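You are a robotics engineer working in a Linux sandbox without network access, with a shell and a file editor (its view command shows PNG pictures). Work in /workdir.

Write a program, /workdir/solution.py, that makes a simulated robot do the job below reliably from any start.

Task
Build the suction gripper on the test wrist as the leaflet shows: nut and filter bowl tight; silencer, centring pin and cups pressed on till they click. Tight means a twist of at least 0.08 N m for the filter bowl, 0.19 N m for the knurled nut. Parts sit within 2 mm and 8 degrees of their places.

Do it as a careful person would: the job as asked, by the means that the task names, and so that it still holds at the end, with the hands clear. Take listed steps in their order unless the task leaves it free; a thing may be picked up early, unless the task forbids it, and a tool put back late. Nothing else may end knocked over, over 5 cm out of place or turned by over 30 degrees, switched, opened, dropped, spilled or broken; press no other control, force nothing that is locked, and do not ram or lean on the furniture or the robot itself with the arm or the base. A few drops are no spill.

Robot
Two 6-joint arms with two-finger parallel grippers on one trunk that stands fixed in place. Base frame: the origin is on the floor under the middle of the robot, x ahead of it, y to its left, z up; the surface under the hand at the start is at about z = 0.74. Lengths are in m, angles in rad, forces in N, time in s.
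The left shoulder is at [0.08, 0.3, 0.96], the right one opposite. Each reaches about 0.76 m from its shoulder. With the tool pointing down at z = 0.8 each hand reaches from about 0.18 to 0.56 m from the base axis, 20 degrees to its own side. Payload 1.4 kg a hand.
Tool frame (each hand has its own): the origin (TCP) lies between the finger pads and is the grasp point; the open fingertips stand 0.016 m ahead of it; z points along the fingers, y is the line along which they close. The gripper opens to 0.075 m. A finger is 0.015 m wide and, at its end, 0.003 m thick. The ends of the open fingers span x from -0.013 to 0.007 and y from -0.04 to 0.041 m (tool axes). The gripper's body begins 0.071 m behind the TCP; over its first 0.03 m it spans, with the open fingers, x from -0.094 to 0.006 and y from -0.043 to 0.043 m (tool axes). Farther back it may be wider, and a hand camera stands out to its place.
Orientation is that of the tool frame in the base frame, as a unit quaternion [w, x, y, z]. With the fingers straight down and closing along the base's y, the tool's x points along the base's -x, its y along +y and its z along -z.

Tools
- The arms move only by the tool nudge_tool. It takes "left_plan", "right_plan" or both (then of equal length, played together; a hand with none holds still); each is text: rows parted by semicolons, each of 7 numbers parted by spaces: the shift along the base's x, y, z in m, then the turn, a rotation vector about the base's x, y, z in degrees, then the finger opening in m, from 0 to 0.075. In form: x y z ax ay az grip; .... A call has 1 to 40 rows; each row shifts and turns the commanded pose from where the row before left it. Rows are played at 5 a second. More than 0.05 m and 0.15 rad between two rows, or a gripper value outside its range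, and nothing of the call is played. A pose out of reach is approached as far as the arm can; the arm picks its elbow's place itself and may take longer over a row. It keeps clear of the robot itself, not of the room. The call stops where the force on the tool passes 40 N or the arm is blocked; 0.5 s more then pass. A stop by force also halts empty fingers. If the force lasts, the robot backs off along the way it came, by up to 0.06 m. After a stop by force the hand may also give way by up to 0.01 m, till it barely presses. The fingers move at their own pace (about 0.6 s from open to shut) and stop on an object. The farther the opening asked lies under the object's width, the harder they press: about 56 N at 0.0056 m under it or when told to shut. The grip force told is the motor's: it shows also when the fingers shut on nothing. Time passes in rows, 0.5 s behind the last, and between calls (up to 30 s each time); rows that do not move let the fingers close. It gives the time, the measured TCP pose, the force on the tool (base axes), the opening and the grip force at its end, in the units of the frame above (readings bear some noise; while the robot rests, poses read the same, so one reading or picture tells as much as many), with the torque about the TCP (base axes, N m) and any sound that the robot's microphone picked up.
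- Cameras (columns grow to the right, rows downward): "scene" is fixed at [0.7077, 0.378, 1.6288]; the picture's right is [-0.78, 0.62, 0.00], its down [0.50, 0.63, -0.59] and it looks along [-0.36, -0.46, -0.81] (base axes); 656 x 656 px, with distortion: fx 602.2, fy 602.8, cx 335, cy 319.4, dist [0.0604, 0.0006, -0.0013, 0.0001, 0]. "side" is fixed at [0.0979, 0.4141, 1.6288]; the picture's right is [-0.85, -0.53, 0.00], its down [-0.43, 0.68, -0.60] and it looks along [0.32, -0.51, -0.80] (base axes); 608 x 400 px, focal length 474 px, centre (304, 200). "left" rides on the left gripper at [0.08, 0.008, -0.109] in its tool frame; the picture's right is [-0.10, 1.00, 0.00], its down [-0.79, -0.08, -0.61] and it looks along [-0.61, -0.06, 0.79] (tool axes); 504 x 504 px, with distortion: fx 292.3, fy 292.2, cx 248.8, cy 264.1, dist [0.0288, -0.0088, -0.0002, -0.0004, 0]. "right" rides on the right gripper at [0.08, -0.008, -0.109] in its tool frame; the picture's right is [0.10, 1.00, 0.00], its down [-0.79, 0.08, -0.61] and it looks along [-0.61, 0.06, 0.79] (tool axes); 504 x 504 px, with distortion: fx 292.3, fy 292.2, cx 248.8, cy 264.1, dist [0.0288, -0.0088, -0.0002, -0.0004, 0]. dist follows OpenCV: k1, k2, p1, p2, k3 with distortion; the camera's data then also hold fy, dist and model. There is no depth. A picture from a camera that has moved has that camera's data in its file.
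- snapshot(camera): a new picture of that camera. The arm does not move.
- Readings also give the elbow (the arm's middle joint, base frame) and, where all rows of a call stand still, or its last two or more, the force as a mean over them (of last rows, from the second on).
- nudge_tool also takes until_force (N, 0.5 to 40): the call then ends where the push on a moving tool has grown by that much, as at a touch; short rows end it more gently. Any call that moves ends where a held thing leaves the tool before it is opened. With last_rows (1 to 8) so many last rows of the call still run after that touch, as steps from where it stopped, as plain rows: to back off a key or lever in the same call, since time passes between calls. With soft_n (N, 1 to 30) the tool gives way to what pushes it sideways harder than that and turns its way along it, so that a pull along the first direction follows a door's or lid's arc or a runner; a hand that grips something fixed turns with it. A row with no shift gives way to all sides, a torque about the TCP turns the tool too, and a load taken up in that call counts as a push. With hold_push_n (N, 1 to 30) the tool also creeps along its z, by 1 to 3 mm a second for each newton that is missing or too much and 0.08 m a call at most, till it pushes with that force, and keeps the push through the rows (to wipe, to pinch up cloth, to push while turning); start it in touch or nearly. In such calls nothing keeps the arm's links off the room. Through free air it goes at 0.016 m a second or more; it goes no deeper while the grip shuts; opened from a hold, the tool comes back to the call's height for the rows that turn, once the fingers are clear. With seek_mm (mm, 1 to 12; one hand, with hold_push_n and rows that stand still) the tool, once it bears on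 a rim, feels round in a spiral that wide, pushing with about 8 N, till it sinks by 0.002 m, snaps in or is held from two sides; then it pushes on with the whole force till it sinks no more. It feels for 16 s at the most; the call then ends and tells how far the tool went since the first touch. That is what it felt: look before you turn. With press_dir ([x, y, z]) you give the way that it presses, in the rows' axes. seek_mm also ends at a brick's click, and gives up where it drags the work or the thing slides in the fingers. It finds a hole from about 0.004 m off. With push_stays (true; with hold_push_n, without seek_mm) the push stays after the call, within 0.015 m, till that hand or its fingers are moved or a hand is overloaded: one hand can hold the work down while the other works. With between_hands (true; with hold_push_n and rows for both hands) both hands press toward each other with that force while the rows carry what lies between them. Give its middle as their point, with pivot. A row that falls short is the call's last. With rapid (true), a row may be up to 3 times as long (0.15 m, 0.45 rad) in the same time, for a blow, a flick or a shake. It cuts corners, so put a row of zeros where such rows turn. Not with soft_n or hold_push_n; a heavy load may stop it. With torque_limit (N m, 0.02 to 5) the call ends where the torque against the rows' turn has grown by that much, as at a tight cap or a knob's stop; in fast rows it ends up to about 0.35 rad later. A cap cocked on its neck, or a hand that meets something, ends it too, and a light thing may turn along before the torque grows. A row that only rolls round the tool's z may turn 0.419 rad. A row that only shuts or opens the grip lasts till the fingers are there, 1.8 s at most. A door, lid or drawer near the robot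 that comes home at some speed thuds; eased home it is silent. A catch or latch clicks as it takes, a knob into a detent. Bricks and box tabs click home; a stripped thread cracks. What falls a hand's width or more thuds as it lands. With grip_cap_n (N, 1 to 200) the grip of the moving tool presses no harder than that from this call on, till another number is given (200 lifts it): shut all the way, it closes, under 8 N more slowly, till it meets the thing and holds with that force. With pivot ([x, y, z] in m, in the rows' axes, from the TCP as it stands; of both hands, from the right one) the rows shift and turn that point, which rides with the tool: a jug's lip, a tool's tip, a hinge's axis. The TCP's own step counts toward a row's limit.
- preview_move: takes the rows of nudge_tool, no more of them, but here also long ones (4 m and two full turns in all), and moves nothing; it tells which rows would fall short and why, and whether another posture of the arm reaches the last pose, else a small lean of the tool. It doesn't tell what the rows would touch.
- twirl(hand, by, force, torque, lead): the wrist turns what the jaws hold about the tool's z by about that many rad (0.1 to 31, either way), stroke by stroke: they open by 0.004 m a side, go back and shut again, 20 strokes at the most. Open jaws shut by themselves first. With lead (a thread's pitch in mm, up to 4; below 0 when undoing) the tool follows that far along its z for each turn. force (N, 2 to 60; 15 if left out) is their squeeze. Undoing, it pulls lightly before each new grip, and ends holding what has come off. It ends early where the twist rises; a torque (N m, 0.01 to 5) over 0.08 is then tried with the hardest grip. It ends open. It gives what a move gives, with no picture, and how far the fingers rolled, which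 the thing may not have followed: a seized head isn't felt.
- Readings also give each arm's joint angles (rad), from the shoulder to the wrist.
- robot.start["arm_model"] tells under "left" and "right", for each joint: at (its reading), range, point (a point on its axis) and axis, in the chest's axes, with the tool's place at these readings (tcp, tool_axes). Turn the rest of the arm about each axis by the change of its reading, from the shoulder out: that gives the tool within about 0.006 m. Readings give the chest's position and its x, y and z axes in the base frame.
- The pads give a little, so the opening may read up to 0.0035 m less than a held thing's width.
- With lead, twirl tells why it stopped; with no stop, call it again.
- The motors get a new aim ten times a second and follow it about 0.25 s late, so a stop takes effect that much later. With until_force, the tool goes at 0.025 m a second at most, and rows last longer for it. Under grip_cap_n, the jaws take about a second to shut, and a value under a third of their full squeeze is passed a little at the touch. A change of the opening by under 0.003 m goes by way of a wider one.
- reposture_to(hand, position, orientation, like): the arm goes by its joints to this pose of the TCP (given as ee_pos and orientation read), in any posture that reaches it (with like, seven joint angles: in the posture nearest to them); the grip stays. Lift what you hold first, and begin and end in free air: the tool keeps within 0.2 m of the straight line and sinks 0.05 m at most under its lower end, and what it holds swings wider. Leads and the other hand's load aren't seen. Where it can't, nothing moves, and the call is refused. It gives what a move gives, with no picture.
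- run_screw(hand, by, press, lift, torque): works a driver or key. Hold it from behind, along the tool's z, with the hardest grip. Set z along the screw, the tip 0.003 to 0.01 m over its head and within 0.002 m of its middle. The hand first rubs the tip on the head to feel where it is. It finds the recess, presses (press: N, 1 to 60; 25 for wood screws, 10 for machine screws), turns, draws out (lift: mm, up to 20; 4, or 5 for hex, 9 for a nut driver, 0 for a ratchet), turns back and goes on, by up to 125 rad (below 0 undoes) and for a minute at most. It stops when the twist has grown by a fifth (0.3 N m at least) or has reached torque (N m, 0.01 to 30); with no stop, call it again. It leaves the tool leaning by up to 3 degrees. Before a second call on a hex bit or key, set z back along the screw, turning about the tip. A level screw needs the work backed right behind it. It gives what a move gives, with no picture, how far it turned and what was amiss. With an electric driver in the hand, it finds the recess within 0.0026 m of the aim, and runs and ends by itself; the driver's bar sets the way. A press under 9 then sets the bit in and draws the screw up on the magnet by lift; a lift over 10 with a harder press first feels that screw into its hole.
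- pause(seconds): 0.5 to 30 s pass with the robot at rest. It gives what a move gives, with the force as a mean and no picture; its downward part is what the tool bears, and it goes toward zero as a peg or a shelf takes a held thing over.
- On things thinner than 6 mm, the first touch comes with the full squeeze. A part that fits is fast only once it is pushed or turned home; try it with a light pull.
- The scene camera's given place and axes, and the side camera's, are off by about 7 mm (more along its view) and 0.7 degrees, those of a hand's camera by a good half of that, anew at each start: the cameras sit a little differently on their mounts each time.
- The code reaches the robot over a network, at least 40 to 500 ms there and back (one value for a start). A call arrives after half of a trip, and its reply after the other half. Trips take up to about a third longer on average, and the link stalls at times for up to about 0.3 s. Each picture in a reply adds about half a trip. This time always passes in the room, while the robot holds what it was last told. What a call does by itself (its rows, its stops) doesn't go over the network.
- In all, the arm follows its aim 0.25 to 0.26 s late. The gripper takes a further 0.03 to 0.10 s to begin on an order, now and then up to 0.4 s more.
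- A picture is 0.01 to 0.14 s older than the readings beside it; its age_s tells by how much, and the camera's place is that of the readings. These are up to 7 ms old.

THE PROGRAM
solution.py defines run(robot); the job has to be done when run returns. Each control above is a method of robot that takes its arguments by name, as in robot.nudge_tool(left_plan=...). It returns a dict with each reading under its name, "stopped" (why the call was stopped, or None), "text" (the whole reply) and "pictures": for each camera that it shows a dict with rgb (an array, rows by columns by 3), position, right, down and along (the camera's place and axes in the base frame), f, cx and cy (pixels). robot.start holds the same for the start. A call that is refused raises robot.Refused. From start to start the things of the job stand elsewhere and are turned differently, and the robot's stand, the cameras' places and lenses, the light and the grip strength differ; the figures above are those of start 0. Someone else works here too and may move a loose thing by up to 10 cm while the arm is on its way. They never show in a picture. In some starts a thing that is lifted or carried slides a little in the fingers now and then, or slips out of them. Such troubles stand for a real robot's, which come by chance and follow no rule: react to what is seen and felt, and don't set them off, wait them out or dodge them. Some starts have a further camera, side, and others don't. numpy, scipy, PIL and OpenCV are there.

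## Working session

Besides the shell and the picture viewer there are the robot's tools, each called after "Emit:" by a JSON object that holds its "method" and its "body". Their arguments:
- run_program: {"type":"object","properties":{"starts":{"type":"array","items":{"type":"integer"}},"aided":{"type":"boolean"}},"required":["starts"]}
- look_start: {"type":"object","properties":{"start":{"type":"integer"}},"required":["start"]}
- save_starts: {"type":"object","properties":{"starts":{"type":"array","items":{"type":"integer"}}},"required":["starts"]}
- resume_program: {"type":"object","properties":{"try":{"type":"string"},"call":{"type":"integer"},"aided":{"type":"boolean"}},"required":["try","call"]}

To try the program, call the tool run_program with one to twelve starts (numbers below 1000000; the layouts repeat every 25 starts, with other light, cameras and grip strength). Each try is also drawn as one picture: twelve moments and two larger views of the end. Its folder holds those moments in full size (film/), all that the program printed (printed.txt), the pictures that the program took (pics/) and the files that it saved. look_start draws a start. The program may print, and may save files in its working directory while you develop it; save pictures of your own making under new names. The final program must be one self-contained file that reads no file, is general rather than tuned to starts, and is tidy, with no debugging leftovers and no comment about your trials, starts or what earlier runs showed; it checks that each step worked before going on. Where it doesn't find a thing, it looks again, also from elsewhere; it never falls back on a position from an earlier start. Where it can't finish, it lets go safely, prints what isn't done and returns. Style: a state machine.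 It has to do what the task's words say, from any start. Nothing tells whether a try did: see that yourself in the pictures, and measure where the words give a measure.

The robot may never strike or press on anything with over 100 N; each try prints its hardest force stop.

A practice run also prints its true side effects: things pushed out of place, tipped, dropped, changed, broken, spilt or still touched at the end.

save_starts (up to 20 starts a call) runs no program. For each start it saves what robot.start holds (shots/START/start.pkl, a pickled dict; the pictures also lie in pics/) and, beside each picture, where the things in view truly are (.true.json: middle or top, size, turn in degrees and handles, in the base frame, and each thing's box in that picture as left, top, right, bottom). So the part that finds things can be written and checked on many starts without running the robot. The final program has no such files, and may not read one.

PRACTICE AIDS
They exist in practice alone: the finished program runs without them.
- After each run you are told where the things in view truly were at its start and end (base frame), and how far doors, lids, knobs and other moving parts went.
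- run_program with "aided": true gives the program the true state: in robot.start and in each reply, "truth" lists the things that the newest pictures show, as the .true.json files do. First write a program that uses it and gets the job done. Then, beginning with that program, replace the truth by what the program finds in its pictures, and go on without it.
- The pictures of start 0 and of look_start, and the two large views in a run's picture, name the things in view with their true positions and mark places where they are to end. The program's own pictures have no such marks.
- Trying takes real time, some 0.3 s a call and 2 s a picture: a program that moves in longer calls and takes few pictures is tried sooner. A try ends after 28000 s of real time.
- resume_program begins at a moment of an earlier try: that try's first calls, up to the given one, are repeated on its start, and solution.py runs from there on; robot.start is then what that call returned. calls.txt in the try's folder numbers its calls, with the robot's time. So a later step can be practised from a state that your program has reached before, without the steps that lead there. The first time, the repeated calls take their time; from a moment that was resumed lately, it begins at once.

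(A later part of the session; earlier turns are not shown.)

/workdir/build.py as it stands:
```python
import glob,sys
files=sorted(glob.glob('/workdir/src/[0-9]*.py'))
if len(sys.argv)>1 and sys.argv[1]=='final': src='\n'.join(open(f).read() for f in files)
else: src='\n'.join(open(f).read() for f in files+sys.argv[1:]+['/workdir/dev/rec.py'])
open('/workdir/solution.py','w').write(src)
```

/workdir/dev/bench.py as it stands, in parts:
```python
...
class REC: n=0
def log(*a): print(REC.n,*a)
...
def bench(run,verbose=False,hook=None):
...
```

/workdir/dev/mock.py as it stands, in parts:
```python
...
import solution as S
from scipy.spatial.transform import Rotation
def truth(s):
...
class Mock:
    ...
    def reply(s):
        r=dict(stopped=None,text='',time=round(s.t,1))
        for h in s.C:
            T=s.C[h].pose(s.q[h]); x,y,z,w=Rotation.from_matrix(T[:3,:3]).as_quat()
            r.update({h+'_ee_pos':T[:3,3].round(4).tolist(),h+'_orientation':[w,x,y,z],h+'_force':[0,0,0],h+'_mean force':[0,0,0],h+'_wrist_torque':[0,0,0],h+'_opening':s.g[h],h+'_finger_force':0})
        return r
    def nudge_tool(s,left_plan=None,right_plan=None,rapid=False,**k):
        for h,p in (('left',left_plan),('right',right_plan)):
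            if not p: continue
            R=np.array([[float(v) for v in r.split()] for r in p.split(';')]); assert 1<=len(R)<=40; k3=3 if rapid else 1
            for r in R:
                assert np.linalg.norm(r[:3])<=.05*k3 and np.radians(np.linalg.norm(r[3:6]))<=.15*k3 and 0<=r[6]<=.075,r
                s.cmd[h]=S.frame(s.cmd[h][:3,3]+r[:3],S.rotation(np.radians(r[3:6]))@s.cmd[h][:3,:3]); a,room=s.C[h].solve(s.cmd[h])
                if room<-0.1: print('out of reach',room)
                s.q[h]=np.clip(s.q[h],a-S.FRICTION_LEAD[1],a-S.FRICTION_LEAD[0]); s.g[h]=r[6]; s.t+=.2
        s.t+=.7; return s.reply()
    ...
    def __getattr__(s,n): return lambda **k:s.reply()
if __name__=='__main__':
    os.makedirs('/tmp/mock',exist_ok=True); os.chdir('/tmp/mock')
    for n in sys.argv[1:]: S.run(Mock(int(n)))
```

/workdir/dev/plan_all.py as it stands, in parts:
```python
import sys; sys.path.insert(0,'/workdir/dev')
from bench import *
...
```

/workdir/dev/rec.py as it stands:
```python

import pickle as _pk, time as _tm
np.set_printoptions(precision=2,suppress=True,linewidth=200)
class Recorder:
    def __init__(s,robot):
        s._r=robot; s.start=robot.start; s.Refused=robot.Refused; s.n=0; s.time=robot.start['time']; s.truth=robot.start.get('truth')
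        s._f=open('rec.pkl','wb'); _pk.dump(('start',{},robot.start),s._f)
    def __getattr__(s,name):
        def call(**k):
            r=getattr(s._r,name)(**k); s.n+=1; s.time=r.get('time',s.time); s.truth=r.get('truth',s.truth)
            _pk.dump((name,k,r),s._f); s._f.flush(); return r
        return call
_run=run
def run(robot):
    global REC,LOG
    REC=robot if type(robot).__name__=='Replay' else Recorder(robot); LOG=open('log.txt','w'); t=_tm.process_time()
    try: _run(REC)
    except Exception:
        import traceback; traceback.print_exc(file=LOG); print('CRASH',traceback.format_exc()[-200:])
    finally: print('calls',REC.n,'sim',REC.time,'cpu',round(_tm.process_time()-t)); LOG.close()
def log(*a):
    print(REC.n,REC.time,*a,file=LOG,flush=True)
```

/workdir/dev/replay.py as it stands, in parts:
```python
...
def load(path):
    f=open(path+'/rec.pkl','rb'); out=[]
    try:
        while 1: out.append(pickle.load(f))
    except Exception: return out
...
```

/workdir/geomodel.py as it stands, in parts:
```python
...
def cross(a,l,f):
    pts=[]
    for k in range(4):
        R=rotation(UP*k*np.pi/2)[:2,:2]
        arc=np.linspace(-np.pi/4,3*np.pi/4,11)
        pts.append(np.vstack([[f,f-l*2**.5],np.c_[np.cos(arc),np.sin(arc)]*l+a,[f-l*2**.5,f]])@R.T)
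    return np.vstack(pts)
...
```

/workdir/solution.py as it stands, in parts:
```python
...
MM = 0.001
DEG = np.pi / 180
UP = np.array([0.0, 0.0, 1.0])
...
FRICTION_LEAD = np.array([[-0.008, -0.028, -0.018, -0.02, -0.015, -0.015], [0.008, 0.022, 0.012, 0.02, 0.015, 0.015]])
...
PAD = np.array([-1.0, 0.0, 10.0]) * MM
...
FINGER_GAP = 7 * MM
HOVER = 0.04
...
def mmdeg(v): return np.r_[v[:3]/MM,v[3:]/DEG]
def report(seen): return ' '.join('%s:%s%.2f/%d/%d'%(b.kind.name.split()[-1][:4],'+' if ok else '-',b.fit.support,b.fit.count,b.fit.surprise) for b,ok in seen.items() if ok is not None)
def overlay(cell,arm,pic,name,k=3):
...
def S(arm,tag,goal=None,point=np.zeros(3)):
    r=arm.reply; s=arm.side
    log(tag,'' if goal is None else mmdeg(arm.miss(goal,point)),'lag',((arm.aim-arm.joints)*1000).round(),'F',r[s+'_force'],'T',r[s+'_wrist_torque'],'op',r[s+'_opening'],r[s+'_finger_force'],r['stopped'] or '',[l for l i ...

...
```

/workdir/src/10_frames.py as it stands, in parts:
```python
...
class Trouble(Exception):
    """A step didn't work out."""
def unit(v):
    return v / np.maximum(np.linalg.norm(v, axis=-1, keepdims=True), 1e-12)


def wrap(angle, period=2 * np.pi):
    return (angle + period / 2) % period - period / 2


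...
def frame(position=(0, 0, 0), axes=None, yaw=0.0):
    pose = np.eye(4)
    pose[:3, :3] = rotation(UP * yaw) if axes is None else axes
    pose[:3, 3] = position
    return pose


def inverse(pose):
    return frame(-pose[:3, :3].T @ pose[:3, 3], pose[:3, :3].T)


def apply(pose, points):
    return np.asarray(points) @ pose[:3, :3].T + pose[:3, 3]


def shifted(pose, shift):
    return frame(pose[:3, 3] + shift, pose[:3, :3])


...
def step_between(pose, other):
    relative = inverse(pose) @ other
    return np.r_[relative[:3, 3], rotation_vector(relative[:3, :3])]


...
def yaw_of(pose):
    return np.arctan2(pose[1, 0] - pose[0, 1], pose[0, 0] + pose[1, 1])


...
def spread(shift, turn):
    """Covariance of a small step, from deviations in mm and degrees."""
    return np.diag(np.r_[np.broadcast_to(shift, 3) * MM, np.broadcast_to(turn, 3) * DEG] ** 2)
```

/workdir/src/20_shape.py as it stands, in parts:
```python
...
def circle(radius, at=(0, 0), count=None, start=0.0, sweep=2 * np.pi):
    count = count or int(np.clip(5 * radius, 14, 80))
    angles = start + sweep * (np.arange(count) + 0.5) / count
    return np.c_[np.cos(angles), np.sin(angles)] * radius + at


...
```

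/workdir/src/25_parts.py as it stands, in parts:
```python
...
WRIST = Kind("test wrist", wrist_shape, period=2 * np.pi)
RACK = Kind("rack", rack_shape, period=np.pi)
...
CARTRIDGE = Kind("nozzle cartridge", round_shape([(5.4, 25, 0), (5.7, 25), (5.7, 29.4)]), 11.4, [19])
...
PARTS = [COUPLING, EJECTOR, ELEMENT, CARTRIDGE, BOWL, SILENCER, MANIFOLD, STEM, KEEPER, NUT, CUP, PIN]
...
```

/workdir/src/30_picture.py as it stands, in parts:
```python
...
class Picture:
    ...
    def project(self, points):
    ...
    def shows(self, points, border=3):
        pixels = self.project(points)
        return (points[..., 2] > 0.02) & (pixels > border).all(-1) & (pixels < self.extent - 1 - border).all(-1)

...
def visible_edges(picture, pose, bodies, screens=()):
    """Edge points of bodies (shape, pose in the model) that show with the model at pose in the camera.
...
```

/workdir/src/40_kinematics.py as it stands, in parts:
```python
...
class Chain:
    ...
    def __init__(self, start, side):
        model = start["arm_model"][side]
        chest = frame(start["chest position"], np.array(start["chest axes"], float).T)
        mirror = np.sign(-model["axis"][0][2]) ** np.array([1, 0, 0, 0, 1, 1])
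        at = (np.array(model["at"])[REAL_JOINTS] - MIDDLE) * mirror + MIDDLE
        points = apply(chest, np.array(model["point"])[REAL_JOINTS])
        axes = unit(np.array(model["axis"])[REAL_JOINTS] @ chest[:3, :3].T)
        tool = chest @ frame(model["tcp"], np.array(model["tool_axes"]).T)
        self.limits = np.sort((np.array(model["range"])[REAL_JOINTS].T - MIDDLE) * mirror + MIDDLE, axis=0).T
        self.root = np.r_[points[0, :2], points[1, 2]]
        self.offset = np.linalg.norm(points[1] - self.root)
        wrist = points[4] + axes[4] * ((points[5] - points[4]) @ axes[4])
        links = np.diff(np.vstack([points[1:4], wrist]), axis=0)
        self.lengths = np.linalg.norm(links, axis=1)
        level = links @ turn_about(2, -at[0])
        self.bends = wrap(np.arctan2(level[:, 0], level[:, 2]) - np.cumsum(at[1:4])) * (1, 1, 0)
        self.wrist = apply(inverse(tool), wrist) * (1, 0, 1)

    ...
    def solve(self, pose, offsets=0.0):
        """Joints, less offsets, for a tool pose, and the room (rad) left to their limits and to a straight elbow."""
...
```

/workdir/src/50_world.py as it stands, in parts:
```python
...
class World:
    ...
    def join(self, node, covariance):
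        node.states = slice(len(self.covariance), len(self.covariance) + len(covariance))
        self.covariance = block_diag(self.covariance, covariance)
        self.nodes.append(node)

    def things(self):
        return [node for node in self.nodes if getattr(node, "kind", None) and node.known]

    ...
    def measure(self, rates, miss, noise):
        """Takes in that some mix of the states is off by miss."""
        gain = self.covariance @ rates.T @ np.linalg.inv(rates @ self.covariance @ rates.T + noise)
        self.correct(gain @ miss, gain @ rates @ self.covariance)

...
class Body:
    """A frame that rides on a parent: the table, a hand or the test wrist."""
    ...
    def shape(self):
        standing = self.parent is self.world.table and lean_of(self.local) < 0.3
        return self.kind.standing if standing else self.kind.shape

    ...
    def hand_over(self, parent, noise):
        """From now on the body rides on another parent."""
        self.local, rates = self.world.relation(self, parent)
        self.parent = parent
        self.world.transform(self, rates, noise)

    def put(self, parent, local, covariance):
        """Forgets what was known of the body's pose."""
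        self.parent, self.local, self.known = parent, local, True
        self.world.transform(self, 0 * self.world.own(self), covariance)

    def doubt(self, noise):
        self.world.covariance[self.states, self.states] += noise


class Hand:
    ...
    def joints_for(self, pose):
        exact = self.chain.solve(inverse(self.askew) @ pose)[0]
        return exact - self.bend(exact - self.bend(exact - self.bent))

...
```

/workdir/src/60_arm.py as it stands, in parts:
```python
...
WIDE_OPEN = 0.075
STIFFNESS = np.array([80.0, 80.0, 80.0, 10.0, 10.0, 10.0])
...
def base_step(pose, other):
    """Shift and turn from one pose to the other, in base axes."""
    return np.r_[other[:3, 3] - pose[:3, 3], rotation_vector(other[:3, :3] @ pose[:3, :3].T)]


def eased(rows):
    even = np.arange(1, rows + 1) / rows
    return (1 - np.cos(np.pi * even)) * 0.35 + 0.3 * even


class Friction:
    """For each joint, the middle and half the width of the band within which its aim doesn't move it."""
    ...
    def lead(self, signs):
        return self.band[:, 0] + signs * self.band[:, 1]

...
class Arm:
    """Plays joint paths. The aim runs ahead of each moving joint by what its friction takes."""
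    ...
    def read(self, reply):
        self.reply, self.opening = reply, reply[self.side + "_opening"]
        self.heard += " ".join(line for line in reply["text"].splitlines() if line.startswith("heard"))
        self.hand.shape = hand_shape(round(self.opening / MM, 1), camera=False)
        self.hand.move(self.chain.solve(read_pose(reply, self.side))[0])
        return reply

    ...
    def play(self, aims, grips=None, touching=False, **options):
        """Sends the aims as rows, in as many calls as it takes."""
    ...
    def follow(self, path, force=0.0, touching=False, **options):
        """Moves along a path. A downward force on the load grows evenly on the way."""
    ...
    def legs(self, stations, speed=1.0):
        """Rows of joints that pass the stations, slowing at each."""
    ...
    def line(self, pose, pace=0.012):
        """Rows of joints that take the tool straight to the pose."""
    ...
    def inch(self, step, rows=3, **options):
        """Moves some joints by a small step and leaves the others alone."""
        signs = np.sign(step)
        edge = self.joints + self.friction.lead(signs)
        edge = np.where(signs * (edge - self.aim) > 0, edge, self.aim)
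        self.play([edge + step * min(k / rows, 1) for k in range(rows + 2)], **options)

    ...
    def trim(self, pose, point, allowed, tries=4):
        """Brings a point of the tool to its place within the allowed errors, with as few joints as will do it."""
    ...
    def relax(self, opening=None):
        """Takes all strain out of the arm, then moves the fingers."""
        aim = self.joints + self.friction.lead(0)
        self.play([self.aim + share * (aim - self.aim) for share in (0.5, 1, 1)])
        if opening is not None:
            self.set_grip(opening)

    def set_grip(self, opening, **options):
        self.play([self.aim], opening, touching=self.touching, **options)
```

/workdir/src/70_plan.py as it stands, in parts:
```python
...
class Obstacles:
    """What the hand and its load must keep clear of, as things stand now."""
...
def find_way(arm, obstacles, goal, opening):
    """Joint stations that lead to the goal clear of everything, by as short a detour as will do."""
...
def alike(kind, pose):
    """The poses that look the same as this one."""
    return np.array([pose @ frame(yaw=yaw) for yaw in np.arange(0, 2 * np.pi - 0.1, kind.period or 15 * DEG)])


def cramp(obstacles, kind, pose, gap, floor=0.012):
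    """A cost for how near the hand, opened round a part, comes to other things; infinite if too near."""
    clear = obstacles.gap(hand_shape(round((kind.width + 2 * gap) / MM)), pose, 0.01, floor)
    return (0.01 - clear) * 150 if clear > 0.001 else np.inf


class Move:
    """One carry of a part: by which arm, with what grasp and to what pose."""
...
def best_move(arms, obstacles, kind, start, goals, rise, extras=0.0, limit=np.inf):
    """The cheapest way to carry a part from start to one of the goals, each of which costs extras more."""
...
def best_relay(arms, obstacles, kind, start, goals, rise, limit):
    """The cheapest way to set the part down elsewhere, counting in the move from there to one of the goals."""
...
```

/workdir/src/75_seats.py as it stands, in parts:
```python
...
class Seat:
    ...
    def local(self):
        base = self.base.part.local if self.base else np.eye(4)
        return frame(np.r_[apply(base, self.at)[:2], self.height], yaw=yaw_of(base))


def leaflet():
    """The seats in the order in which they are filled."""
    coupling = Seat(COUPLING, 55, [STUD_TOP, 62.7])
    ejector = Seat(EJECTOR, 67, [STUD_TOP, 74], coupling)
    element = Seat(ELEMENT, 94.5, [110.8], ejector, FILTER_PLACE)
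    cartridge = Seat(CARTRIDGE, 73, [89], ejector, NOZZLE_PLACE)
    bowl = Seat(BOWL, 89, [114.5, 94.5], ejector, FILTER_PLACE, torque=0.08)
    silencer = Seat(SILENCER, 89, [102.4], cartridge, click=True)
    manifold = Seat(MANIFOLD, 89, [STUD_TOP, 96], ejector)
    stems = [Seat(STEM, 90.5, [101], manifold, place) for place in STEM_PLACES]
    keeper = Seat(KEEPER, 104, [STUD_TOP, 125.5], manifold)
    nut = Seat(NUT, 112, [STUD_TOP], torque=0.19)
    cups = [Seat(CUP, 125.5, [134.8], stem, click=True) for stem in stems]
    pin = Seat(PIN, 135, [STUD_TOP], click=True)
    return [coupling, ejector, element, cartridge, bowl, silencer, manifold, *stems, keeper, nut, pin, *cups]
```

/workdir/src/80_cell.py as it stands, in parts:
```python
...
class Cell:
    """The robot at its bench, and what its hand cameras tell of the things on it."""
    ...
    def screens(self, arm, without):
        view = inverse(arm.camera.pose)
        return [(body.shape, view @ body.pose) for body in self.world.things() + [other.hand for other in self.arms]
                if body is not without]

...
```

```bash
cd /workdir
cat > src/85_skills.py <<'E'
# ---------------------------------------------------------------- handling

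MOVED = spread((5, 5, 0.01), (0.01, 0.01, 8))
SLID = spread((1.5, 1.5, 2.5), (3, 3, 2))
SEATED = spread((0.25, 0.25, 0.3), (0.2, 0.2, 0.7))
GRASP_ERRORS = np.r_[1.8 * MM, 1.8 * MM, 1.3 * MM, 2.5 * DEG, 2.5 * DEG, 2.5 * DEG]
GATE_ERRORS = np.r_[0.55 * MM, 0.55 * MM, 2 * MM, 1.5 * DEG, 1.5 * DEG, 1.5 * DEG]
PECKS = np.array([(0, 0), (0, 0), (1, 0), (-1, 0), (0, 1), (0, -1), (1.8, 0), (-1.8, 0), (0.9, 1.5), (-0.9, -1.5)]) * MM
OVER_GATE = 3 * MM


class Lost(Trouble):
    """The part isn't where it was thought to be."""


class Bench(Cell):
    """The things that the hands can do."""

    def obstacles(self, *without):
        return Obstacles(self.world, self.wrist, without)

    def travel(self, arm, pose, opening=None, speed=1.0):
        self.travel_to(arm, arm.hand.joints_for(pose), opening, speed)

    def travel_to(self, arm, joints, opening=None, speed=1.0):
        shortfall, stations = find_way(arm, self.obstacles(), joints, max(arm.opening, opening or 0))
        if shortfall > 0.012:
            raise Trouble("there is no clear way")
        if stations:
            arm.follow(arm.legs(stations, speed), grips=opening)

    def park(self, arm):
        joints = np.array([0.35 if arm.side == "right" else -0.35, -0.1, 1.95, 0.9, np.pi / 2, 0])
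        if np.abs(arm.joints - joints).max() > 0.1:
            self.travel_to(arm, joints)

    def alone(self, arm):
        for other in self.arms:
            if other is not arm:
                self.park(other)

    def take(self, arm, part, grasp):
        opening = min(WIDE_OPEN, part.kind.width + 2 * FINGER_GAP)
        self.travel(arm, shifted(part.pose @ grasp, UP * HOVER), opening)
        if not self.look(arm, part, MOVED):
            raise Lost(f"the {part.kind.name} isn't where it was")
        arm.follow(arm.line(shifted(part.pose @ grasp, UP * 0.014)))
        self.look(arm, part)
        arm.follow(arm.line(part.pose @ grasp, 0.004))
        arm.trim(part.pose @ grasp, PAD, GRASP_ERRORS, 3)
        self.look(arm, part)
        self.grip(arm, part)
        arm.follow(arm.line(shifted(arm.hand.pose, UP * 0.03)))
        self.check_load(arm)

    def grip(self, arm, part):
        """Shuts the fingers, which centres the part between them and squares it to their pads."""
        arm.relax(0.0)
        if not -5 * MM < arm.opening - part.kind.width < 3 * MM:
            raise Lost(f"the fingers missed the {part.kind.name}")
        part.hand_over(arm.hand, np.zeros((6, 6)))
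        turn = np.kron(np.eye(2), part.local[:3, :3])
        part.doubt(turn.T @ spread((0.3, 2, 0.3), (1.5, 0.5, 1.5)) @ turn)
        across, own = part.local[1, :3], self.world.own(part)
        middle = UP * part.kind.heights[0]
        rates = [np.r_[across, np.cross(middle, across)] @ own, np.r_[0, 0, 0, np.cross(UP, across)] @ own]
        self.world.measure(np.array(rates), -np.array([apply(part.local, middle)[1], across[2]]),
                           np.diag([0.4 * MM, 0.6 * DEG]) ** 2)
        arm.load = part

    def check_load(self, arm, also=()):
        part = arm.load
        part.doubt(spread(0.3, 0.6) if arm.touching else spread(0.1, 0.15))
        if arm.opening < part.kind.width - 5 * MM:
            raise Lost(f"the {part.kind.name} has left the fingers")
        return self.look(arm, part, SLID, also)

    def let_go(self, arm, parent):
        part = arm.load
        arm.relax()
        part.hand_over(parent, spread(1, 2))
        arm.set_grip(min(WIDE_OPEN, part.kind.width + 2 * RELEASE_GAP))
        arm.load = None
        arm.follow(arm.line(shifted(arm.hand.pose, UP * 0.03), 0.007))

    def set_down(self, arm, goal):
        part = arm.load
        tool = lambda height: shifted(frame(np.r_[goal[:2, 3], self.world.table.pose[2, 3] + height], goal[:3, :3]),
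                                      0) @ inverse(part.local)
        self.travel(arm, tool(0.025))
        self.check_load(arm)
        arm.follow(arm.line(tool(0.006), 0.006))
        arm.follow(arm.line(tool(-0.004), 0.002), touching=True)
        self.check_load(arm)
        self.let_go(arm, self.world.table)
        part.put(self.world.table, frame(np.r_[part.local[:2, 3], 0], yaw=yaw_of(part.local)),
                 spread((2, 2, 0.2), (0.15, 0.15, 2)))
        if not self.look(arm, part, MOVED):
            raise Lost(f"the {part.kind.name} didn't stay standing")


class Insertion:
    """Takes a held part down into its seat."""

    def __init__(self, bench, arm, seat, goal):
        self.bench, self.arm, self.seat, self.part = bench, arm, seat, arm.load
        self.yaw = yaw_of(inverse(bench.wrist.pose @ seat.local) @ goal)

    @property
    def origin(self):
        """The seat's frame, taken down to the foot of the test wrist."""
        return self.bench.wrist.pose @ self.seat.local @ frame(-UP * self.seat.height, yaw=self.yaw)

    @property
    def offset(self):
        return base_step(self.origin, self.part.pose)

    @property
    def point(self):
        return self.part.local[:3, 3]

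    def tool(self, height, shift=(0, 0), yaw=0.0):
        return shifted(self.origin @ frame(UP * height, yaw=yaw), np.r_[shift, 0]) @ inverse(self.part.local)

    def look(self):
        return self.bench.check_load(self.arm, [self.seat.base.part] if self.seat.base else [])

    def run(self):
        self.bench.travel(self.arm, self.tool(self.seat.gates[0] + 0.016))
        self.look()
        self.enter(self.seat.gates[0])
        for gate in self.seat.gates[1:]:
            self.pass_gate(gate)

    def enter(self, gate):
        """Lines the part up in free air and lowers it by the shoulder alone, which keeps to a known arc."""
        arm = self.arm
        for peck in PECKS:
            arm.follow(arm.line(self.tool(gate + OVER_GATE + MM), 0.003))
            self.look()
            arc = arm.chain.rates(arm.joints, self.part.pose[:3, 3])[:3, 1]
            outward = unit(arm.hand.pose[:2, 0] * -1)
            shift = peck @ np.array([outward, outward[::-1] * (-1, 1)]) + arc[:2] / arc[2] * (OVER_GATE + MM)
            arm.trim(self.tool(gate + OVER_GATE, shift), self.point, GATE_ERRORS)
            self.note("lined up")
            arm.inch(np.eye(6)[1] * (gate - 7 * MM - self.offset[2]) / arc[2], 5, touching=True)
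            self.look()
            self.note("sunk")
            if self.offset[2] < gate - 2.5 * MM:
                return
            self.wiggle(5)
            self.look()
            self.note("wiggled")
            if self.offset[2] < gate - 2.5 * MM:
                return
            arm.follow(arm.line(self.tool(gate + 0.012), 0.005))
        raise Trouble(f"the {self.part.kind.name} doesn't go on")

    def wiggle(self, force, radius=0.025):
        """Bears down and circles with the wrist."""
        arm = self.arm
        rates = arm.chain.rates(arm.joints, self.part.pose[:3, 3])
        middle = arm.joints + arm.friction.lead(np.eye(6)[1]) - force * rates[2] / STIFFNESS
        angles = np.arange(16) * np.pi / 4
        circle_ = np.zeros((16, 6))
        circle_[:, 3], circle_[:, 4] = radius * np.cos(angles), radius * np.sin(angles)
        arm.play([middle, *(middle + circle_), middle, middle], touching=True)

    def pass_gate(self, gate):
        """Goes on down a pin that already guides the part, to where its turn must match too."""
        arm = self.arm
        for yaw in np.array([0, 0, 1.2, -1.2, 2.5, -2.5]) * DEG:
            arm.follow(arm.line(self.tool(gate + OVER_GATE, yaw=yaw), 0.005), touching=True)
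            self.look()
            self.note("at gate")
            arm.follow(arm.line(self.tool(max(gate - 7 * MM, self.seat.height - 2 * MM), yaw=yaw), 0.002), force=2)
            self.look()
            self.note("through gate")
            if self.offset[2] < gate - 2.5 * MM:
                return
            self.wiggle(5)
            self.look()
            self.note("wiggled")
            if self.offset[2] < gate - 2.5 * MM:
                return
        raise Trouble(f"the {self.part.kind.name} doesn't go down")

    def push(self, force):
        self.arm.follow(self.arm.line(self.tool(self.seat.height - MM), 0.003), force=force)
        self.look()
        self.note(f"pushed {force}")

    def note(self, what):
        pass
E
cat > dev/aid.py <<'E'
WR={(0.359, -0.104): (0, -0.103), (0.312, -0.195): (1, -0.303), (0.478, -0.052): (2, -0.203), (0.609, 0.022): (3, -0.103), (0.307, 0.311): (4, 0.085), (0.364, -0.048): (5, -0.103), (0.36, -0.117): (6, -0.103), (0.38, -0.118): (7, -0.052), (0.295, 0.145): (8, -0.203), (0.279, -0.218): (9, -0.39), (0.417, -0.012): (10, -0.303), (0.594, 0.154): (11, -0.103), (0.6, 0.058): (12, -0.003), (0.334, -0.071): (13, -0.003), (0.347, -0.044): (14, -0.066), (0.318, 0.017): (15, -0.003), (0.333, 0.235): (16, 0.097), (0.315, 0.222): (17, -0.003), (0.273, -0.106): (18, 0.055), (0.31, -0.098): (19, -0.303), (0.564, 0.282): (20, -0.003), (0.35, -0.099): (21, -0.203), (0.346, 0.051): (22, -0.003), (0.307, 0.019): (23, -0.003), (0.478, -0.022): (24, -0.315)}
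def layout(robot): return WR[tuple([t for t in robot.start['truth'] if t['name']=='coupling'][0]['centre'][:2])]
def aided_add(cell,truth):
    w=cell.world; kinds={k.name:k for k in PARTS}
    for t in truth:
        k=kinds[t['name']]; mine=[b for b in w.things() if b.kind is k]
        if t['tilt']<20 and len(mine)<k.count and t['centre'][2]<.77 and all(np.hypot(*(b.pose[:2,3]-t['centre'][:2]))>.03 for b in mine):
            Body(w,k,w.table,frame(t['centre'][:2]+[0],yaw=t['yaw']*DEG),spread((1,1,.2),(.15,.15,1)))
def aided_world(cell,wy):
    w=cell.world
    cell.wrist=Body(w,WRIST,w.table,frame((.493,wy,0),yaw=-np.pi/2),spread((8,3,.2),(.1,.1,.5)))
    Body(w,RACK,w.table,frame((.493+.0245,wy-.212,0),yaw=-np.pi/2),spread((8,4,.3),(.1,.1,.5)))
    aided_add(cell,cell.robot.start['truth'])
def mmdeg(v): return np.r_[v[:3]/MM,v[3:]/DEG]
def report(seen): return ' '.join('%s:%s%.2f/%d/%d'%(b.kind.name.split()[-1][:4],'+' if ok else '-',b.fit.support,b.fit.count,b.fit.surprise) for b,ok in seen.items() if ok is not None)
def overlay(cell,arm,pic,name,k=2):
    im=cv2.resize(pic.rgb[...,::-1],None,fx=k,fy=k,interpolation=cv2.INTER_CUBIC)
    for b in cell.world.things():
        pose=inverse(arm.camera.pose)@b.pose
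        if not pic.shows(apply(pose,b.shape.corners)).any(): continue
        P,T,W=visible_edges(pic,pose,[(b.shape,np.eye(4))],cell.screens(arm,b))
        for u in pic.project(apply(pose,P[W>0])): cv2.circle(im,tuple(np.round(((u+.5)*k-.5)*8).astype(int)),4,(0,255,0),-1,cv2.LINE_AA,3)
    cv2.imwrite('o_%03d.jpg'%REC.n,im[::-1,::-1])
E
cat > dev/trace.py <<'E'
import pickle as _pk, os as _os
def _state(arm):
    r=arm.reply; s=arm.side
    return 'lag %s F %s T %s op %.1f/%d %s %s'%(((arm.aim-arm.joints)*1000).round().astype(int).tolist(),r[s+'_force'],r[s+'_wrist_torque'],r[s+'_opening']*1000,r[s+'_finger_force'],r['stopped'] or '',[l for l in r['text'].split('\n') if 'hear' in l] or '')
def _truth(part):
    T=[t for t in (REC.truth or []) if t['name']==part.kind.name]
    if not T: return ''
    c=apply(part.pose,part.kind.shape.middle*(0,0,1)); t=min(T,key=lambda t:np.linalg.norm(t['centre']-c))
    return 'true %s tilt %s err %s'%(t['centre'],t['tilt'],((c-t['centre'])*1000).round(1))
_look=Cell.look
def _looking(self,arm,part=None,*a,**k):
    r=_look(self,arm,part,*a,**k); seen=self.seen
    log('  look',report({part:seen[part]}) if part else '',report({b:v for b,v in seen.items() if b.kind is WRIST}),'%d/%d'%(sum(v is True for v in seen.values()),sum(v is not None for v in seen.values())),_truth(part) if part else '')
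    overlay(self,arm,self.last_picture,''); return r
Cell.look=_looking
_play=Arm.play
def _playing(self,aims,*a,**k):
    r=_play(self,aims,*a,**k); import sys; f=sys._getframe
    log('   ',f(1).f_code.co_name,f(2).f_code.co_name,len(aims),_state(self)); return r
Arm.play=_playing
Insertion.note=lambda s,what:log('*',s.part.kind.name,what,mmdeg(s.offset).round(1))
class _P(_pk.Pickler):
    def persistent_id(s,o):
        if o is REC: return 'REC'
        if isinstance(o,type) and globals().get(o.__name__) is o and o.__name__!='Rotation': return o.__name__
        if isinstance(o,Kind): return [k for k,v in globals().items() if v is o][0]
        if isinstance(o,Picture): return '_NONE'
_NONE=None
class _U(_pk.Unpickler):
    def persistent_load(s,k): return globals()[k]
def checkpoint(obj): _P(open('cp_%03d.pkl'%REC.n,'wb')).dump(obj); log('checkpoint')
def resumed():
    if 'arm_model' in REC.start and REC.start['time']==0: return None
    path=open('/workdir/resume.txt').read().strip(); REC.n=int(path[-8:].split('_')[-1][:-4]); return _U(open('/workdir/'+path,'rb')).load()
E
cat > dev/e3.py <<'E'
def screw_test(ins):
    arm=ins.arm; b=ins.bench; part=ins.part
    for stroke in range(3):
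        z=ins.offset[2]; y0=wrap(yaw_of(part.pose)-yaw_of(ins.origin))
        ok=lambda y:arm.hand.solve(ins.tool(z,yaw=y0+y))[1]>.08 and cramp(b.obstacles(part),part.kind,ins.tool(z,yaw=y0+y),3*MM)<9
        lo=hi=0
        while lo>-1.5 and ok(lo-.1): lo-=.1
        while hi<1.5 and ok(hi+.1): hi+=.1
        log('range',lo,hi)
        for y in np.linspace(0,lo,3)[1:]:
            p=[]; 
            arm.follow(arc_path(arm,[ins.tool(ins.offset[2]-2*MM*s,yaw=wrap(yaw_of(part.pose)-yaw_of(ins.origin))*(1-s)+(y0+y)*s) for s in eased(8)]),force=3); ins.look(); ins.note('turned')
        arm.relax(); arm.follow(arm.line(shifted(arm.hand.pose,UP*.008),.003),touching=True); ins.look(); ins.note('pulled')
        arm.follow(arm.line(ins.tool(ins.offset[2]-4*MM,yaw=wrap(yaw_of(part.pose)-yaw_of(ins.origin))),.003),touching=True); ins.look(); ins.note('back')
        arm.relax(part.kind.width+8*MM); z=ins.offset[2]; y1=wrap(yaw_of(part.pose)-yaw_of(ins.origin))
        arm.follow(arc_path(arm,[ins.tool(z,yaw=y1+(hi-lo)*s) for s in eased(18)])); arm.relax(0); ins.look(); ins.note('regripped')
def arc_path(arm,poses):
    j=arm.hand.solve(np.array(poses))[0]; return list(j+np.linspace(0,1,len(j)+1)[1:,None]*(arm.hand.joints_for(poses[-1])-j[-1]))
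def do_seat(b,seat):
    w=b.world; aided_add(b,REC.truth)
    P=[p for p in w.things() if p.kind is seat.kind and not p.seat]
    if not P: return log('no part')
    part=min(P,key=lambda p:np.linalg.norm(p.pose[:3,3]-b.wrist.pose[:3,3])); rise=seat.gates[0]-seat.height+.016
    for k in range(3):
        goals=alike(seat.kind,b.wrist.pose@seat.local)
        ob=b.obstacles(part); m=best_move(b.arms,ob,seat.kind,part.pose,goals,rise)
        r=best_relay(b.arms,ob,seat.kind,part.pose,goals,rise,m.cost) if m.cost>2 else Move(); mv=r if r.arm else m
        log('=====',seat.kind.name,'relay' if r.arm else '',mv.cost,mv.arm and (mv.arm.side,round(np.degrees(np.arccos(-mv.grasp[2,2])))))
        arm=mv.arm; b.alone(arm); b.take(arm,part,mv.grasp); log('inhand',mmdeg(step_between(inverse(mv.grasp),part.local)).round(1))
        if not r.arm: break
        b.set_down(arm,mv.goal)
    ins=Insertion(b,arm,seat,mv.goal); arm.heard=''
    try: ins.run()
    except Trouble as e:
        log('TROUBLE',e)
        if not seat.torque: raise
    ins.push(3)
    if seat.click:
        for f in (7,12,18,25,32):
            ins.push(f)
            if 'click' in arm.heard: break
    if seat.torque: screw_test(ins)
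    b.let_go(arm,b.wrist); ok=b.look(arm,part,SLID); off=ins.offset; log('RESULT',seat.kind.name,ok,mmdeg(off).round(1))
    print(seat.kind.name[:4],mmdeg(off)[:3].round(1),end='; ')
    seat.part=part; part.seat=seat; seat.done=True
    part.put(b.wrist,seat.local@frame(UP*(off[2]-seat.height)*(seat.click or seat.torque>0 or seat.kind is CARTRIDGE),yaw=ins.yaw),SEATED)
    if seat.kind is CARTRIDGE: b.seats[5].gates[:]=off[2]+.0294; b.seats[5].height=off[2]+.016
def run(robot):
    b=resumed()
    if not b:
        b=Bench(robot); aided_world(b,layout(robot)[1]); b.seats=leaflet()
        for arm in b.arms: b.look(arm)
    for seat in b.seats:
        if not seat.done: checkpoint(b); do_seat(b,seat)
E
python build.py dev/aid.py dev/trace.py dev/e3.py; python - <<'E'
s=open('/workdir/dev/mock.py').read()
s=s.replace("if __name__=='__main__':","""if __name__=='__main__':
    _see=S.Cell.see
    def see(self,arm,pic,body,slip=None):
        body.fit=type('F',(),dict(support=.6,count=100,surprise=1))(); return True
    S.Cell.see=see; S.overlay=lambda *a:None; S.checkpoint=lambda b:None
    _grip=S.Bench.grip
    def grip(self,arm,part): arm.robot._r.w=part.kind.width-.001; _grip(self,arm,part)
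    S.Bench.grip=grip""").replace("s.g[h]=r[6]","s.g[h]=r[6] or s.w").replace("S.FRICTION_LEAD[1]","S.Friction().lead(1)").replace("S.FRICTION_LEAD[0]","S.Friction().lead(-1)").replace("s.t=0\n","s.t=0; s.w=0\n")
open('/workdir/dev/mock.py','w').write(s)
E
export OMP_NUM_THREADS=1 OPENBLAS_NUM_THREADS=1; time python dev/mock.py 8; tail -5 /tmp/mock/log.txt
```

```text
coup [-4.5 -1.  49.6]; ejec [-3.1 -0.7 61.1]; filt [-6.6 -2.3 89. ]; nozz [-3.4 -0.3 67.6]; filt [ 0.   0.  25.3]; sile [-29.2  -2.9  26. ]; mani [-3.9 -0.9 82.8]; cup  [-6.1 -1.8 82.2]; cup  [-6.1 -1.1 82.5]; cup  [-6.4 -1.  80. ]; cup  [-6.4 -1.8 79.7]; keep [-6.2 -1.6 93.8]; knur [ 0.1  0.  46.8]; cent [-15.3  -3.8  71.8]; suct [-23.3  -7.2  67.9]; suct [-24.2  -4.4  71.1]; suct [-34.4  -5.6  57.1]; suct [-33.   -9.2  53.6]; calls 612 sim 755.5 cpu 27
609 752.5     relax let_go 3 lag [0, -3, -3, 0, 0, 0] F [0, 0, 0] T [0, 0, 0] op 26.0/0  
610 753.4     set_grip let_go 1 lag [0, -3, -3, 0, 0, 0] F [0, 0, 0] T [0, 0, 0] op 33.0/0  
611 755.5     follow let_go 7 lag [7, -26, -17, 18, 0, 13] F [0, 0, 0] T [0, 0, 0] op 33.0/0  
612 755.5   look cup:+0.60/100/1 wris:+0.60/100/1 6/6 true [0.344, -0.157, 0.751] tilt 0 err [143.4 -29.2  53.6]
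612 755.5 RESULT suction cup True [-33.   -9.2  53.6  -2.7  10.   -0. ]
real	0m27.796s
user	0m27.125s
sys	0m0.488s
```

Emit:
{"method": "run_program", "body": {"starts": [8,21,5], "aided": true}}

```text
start 8: the program ran to its end; ended at 21 s after 14 calls; force stops 0; side effects: none; picture: runs/013_start8/film.png
truly, at the start (base frame, m): coupling middle [0.295, 0.145, 0.749], turned -125.0 degrees; ejector body middle [0.467, 0.1, 0.762], turned -53.0 degrees; nozzle cartridge middle [0.286, -0.441, 0.755], turned 179.0 degrees; filter element middle [0.581, -0.439, 0.75], turned 134.0 degrees; manifold middle [0.345, 0.032, 0.746], turned 177.0 degrees; keeper plate middle [0.313, -0.069, 0.744], turned -154.0 degrees; cup stem middle [0.402, -0.462, 0.762], turned 55.0 degrees; cup stem middle [0.315, -0.373, 0.762], turned -11.0 degrees; cup stem middle [0.337, -0.247, 0.762], turned -1.0 degrees; cup stem middle [0.581, -0.271, 0.762], turned -14.0 degrees; silencer middle [0.39, -0.035, 0.754], turned 153.0 degrees; filter bowl middle [0.49, -0.09, 0.757], turned -165.0 degrees; knurled nut middle [0.456, -0.345, 0.751], turned -52.0 degrees; centring pin middle [0.264, -0.251, 0.752], turned 87.0 degrees; suction cup middle [0.344, -0.157, 0.751], turned -137.0 degrees; suction cup middle [0.263, -0.183, 0.751], turned -45.0 degrees
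truly, at the end (base frame, m): coupling middle [0.295, 0.145, 0.749], turned -125.0 degrees; ejector body middle [0.467, 0.1, 0.762], turned -53.0 degrees; nozzle cartridge middle [0.286, -0.441, 0.755], turned 179.0 degrees; filter element middle [0.581, -0.439, 0.75], turned 134.0 degrees; manifold middle [0.345, 0.032, 0.746], turned 177.0 degrees; keeper plate middle [0.313, -0.069, 0.744], turned -154.0 degrees; cup stem middle [0.315, -0.373, 0.762], turned -11.0 degrees; cup stem middle [0.337, -0.247, 0.762], turned -1.0 degrees; cup stem middle [0.581, -0.271, 0.762], turned -14.0 degrees; silencer middle [0.39, -0.035, 0.754], turned 153.0 degrees; filter bowl middle [0.49, -0.09, 0.757], turned -165.0 degrees; knurled nut middle [0.456, -0.345, 0.751], turned -52.0 degrees; centring pin middle [0.264, -0.251, 0.752], turned 87.0 degrees; suction cup middle [0.344, -0.157, 0.751], turned -137.0 degrees; suction cup middle [0.263, -0.183, 0.751], turned -45.0 degrees; suction cup middle [0.337, -0.297, 0.751], turned -23.0 degrees
CRASH 
    self.grip(arm, part)
    ~~~~~~~~~^^^^^^^^^^^
  File "solution.py", line 1303, in grip
    raise Lost(f"the fingers missed the {part.kind.name}")
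<run_path>.Lost: the fingers missed the coupling

calls 14 sim 21.1 cpu 4

start 21: the program ran to its end; ended at 445 s after 227 calls; force stops 0; side effects: none; picture: runs/013_start21/film.png
truly, at the start (base frame, m): coupling middle [0.35, -0.099, 0.749], turned -78.0 degrees; ejector body middle [0.292, -0.194, 0.762], turned -175.0 degrees; nozzle cartridge middle [0.468, -0.31, 0.755], turned -53.0 degrees; filter element middle [0.54, -0.089, 0.75], turned -61.0 degrees; manifold middle [0.34, 0.089, 0.746], turned -45.0 degrees; keeper plate middle [0.541, -0.014, 0.744], turned 85.0 degrees; cup stem middle [0.37, -0.46, 0.762], turned -21.0 degrees; cup stem middle [0.269, -0.439, 0.762], turned -7.0 degrees; cup stem middle [0.594, -0.497, 0.762], turned 144.0 degrees; cup stem middle [0.258, -0.255, 0.762], turned -94.0 degrees; silencer middle [0.463, -0.47, 0.754], turned -6.0 degrees; filter bowl middle [0.61, -0.433, 0.757], turned -87.0 degrees; knurled nut middle [0.604, -0.133, 0.751], turned 109.0 degrees; centring pin middle [0.373, -0.363, 0.752], turned 77.0 degrees; suction cup middle [0.439, -0.11, 0.751], turned 70.0 degrees; suction cup middle [0.386, -0.272, 0.751], turned 33.0 degrees
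truly, at the end (base frame, m): coupling middle [0.493, -0.203, 0.805], turned -89.0 degrees; ejector body middle [0.493, -0.203, 0.829], turned -89.0 degrees; nozzle cartridge middle [0.494, -0.259, 0.83], turned -101.0 degrees; filter element middle [0.492, -0.147, 0.845], turned -75.0 degrees; manifold middle [0.34, 0.089, 0.746], turned -45.0 degrees; keeper plate middle [0.541, -0.014, 0.744], turned 85.0 degrees; cup stem middle [0.37, -0.46, 0.762], turned -21.0 degrees; cup stem middle [0.269, -0.439, 0.762], turned -7.0 degrees; cup stem middle [0.594, -0.497, 0.762], turned 144.0 degrees; cup stem middle [0.258, -0.255, 0.762], turned -94.0 degrees; silencer middle [0.463, -0.47, 0.754], turned -6.0 degrees; filter bowl middle [0.493, -0.147, 0.849], turned 55.0 degrees; knurled nut middle [0.604, -0.133, 0.751], turned 109.0 degrees; centring pin middle [0.373, -0.363, 0.752], turned 77.0 degrees; suction cup middle [0.386, -0.272, 0.751], turned 33.0 degrees; suction cup middle [0.607, -0.328, 0.751], turned -4.0 degrees
coup [-0.5 -0.2 55.4]; ejec [ 0.3  0.  66.8]; filt [-0.5  0.2 95. ]; nozz [-0.4  0.4 75.6]; CRASH 07))
               ~~~~~~~~^^^^^^^^^^^^^^^^^^^^^^^^^^^^^^^^^^^^^^^^^^
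  File "solution.py", line 913, in line
    raise Trouble("a place is out of reach")
<run_path>.Trouble: a place is out of reach

calls 227 sim 445.2 cpu 71

start 5: the program ran to its end; ended at 173 s after 98 calls; force stops 0; side effects: none; picture: runs/013_start5/film.png
truly, at the start (base frame, m): coupling middle [0.364, -0.048, 0.749], turned -38.0 degrees; ejector body middle [0.511, 0.057, 0.762], turned -9.0 degrees; nozzle cartridge middle [0.278, -0.395, 0.755], turned 49.0 degrees; filter element middle [0.356, -0.442, 0.75], turned -75.0 degrees; manifold middle [0.29, 0.089, 0.746], turned 90.0 degrees; keeper plate middle [0.553, 0.158, 0.744], turned -143.0 degrees; cup stem middle [0.553, -0.018, 0.762], turned 102.0 degrees; cup stem middle [0.381, -0.296, 0.762], turned 73.0 degrees; cup stem middle [0.607, -0.132, 0.762], turned 52.0 degrees; cup stem middle [0.549, -0.305, 0.762], turned -147.0 degrees; silencer middle [0.259, -0.134, 0.754], turned 142.0 degrees; filter bowl middle [0.605, -0.219, 0.757], turned 118.0 degrees; knurled nut middle [0.393, 0.11, 0.751], turned 109.0 degrees; centring pin middle [0.338, -0.232, 0.752], turned -16.0 degrees; suction cup middle [0.381, -0.208, 0.751], turned 113.0 degrees; suction cup middle [0.389, -0.152, 0.751], turned -38.0 degrees
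truly, at the end (base frame, m): coupling middle [0.493, -0.103, 0.805], turned -90.0 degrees; ejector body middle [0.493, -0.103, 0.829], turned -90.0 degrees; nozzle cartridge middle [0.278, -0.395, 0.755], turned 49.0 degrees; filter element middle [0.356, -0.442, 0.75], turned -75.0 degrees; manifold middle [0.29, 0.089, 0.746], turned 90.0 degrees; keeper plate middle [0.553, 0.158, 0.744], turned -143.0 degrees; cup stem middle [0.553, -0.018, 0.762], turned 102.0 degrees; cup stem middle [0.381, -0.296, 0.762], turned 73.0 degrees; cup stem middle [0.607, -0.132, 0.762], turned 52.0 degrees; cup stem middle [0.549, -0.305, 0.762], turned -147.0 degrees; silencer middle [0.259, -0.134, 0.754], turned 142.0 degrees; filter bowl middle [0.605, -0.219, 0.757], turned 118.0 degrees; knurled nut middle [0.393, 0.11, 0.751], turned 109.0 degrees; centring pin middle [0.338, -0.232, 0.752], turned -16.0 degrees; suction cup middle [0.381, -0.208, 0.751], turned 113.0 degrees; suction cup middle [0.389, -0.152, 0.751], turned -38.0 degrees
coup [-0.6 -0.3 55.7]; ejec [ 0.2  0.3 66.7]; CRASH elf.grip(arm, part)
    ~~~~~~~~~^^^^^^^^^^^
  File "solution.py", line 1303, in grip
    raise Lost(f"the fingers missed the {part.kind.name}")
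<run_path>.Lost: the fingers missed the filter element

calls 98 sim 173.0 cpu 29
```

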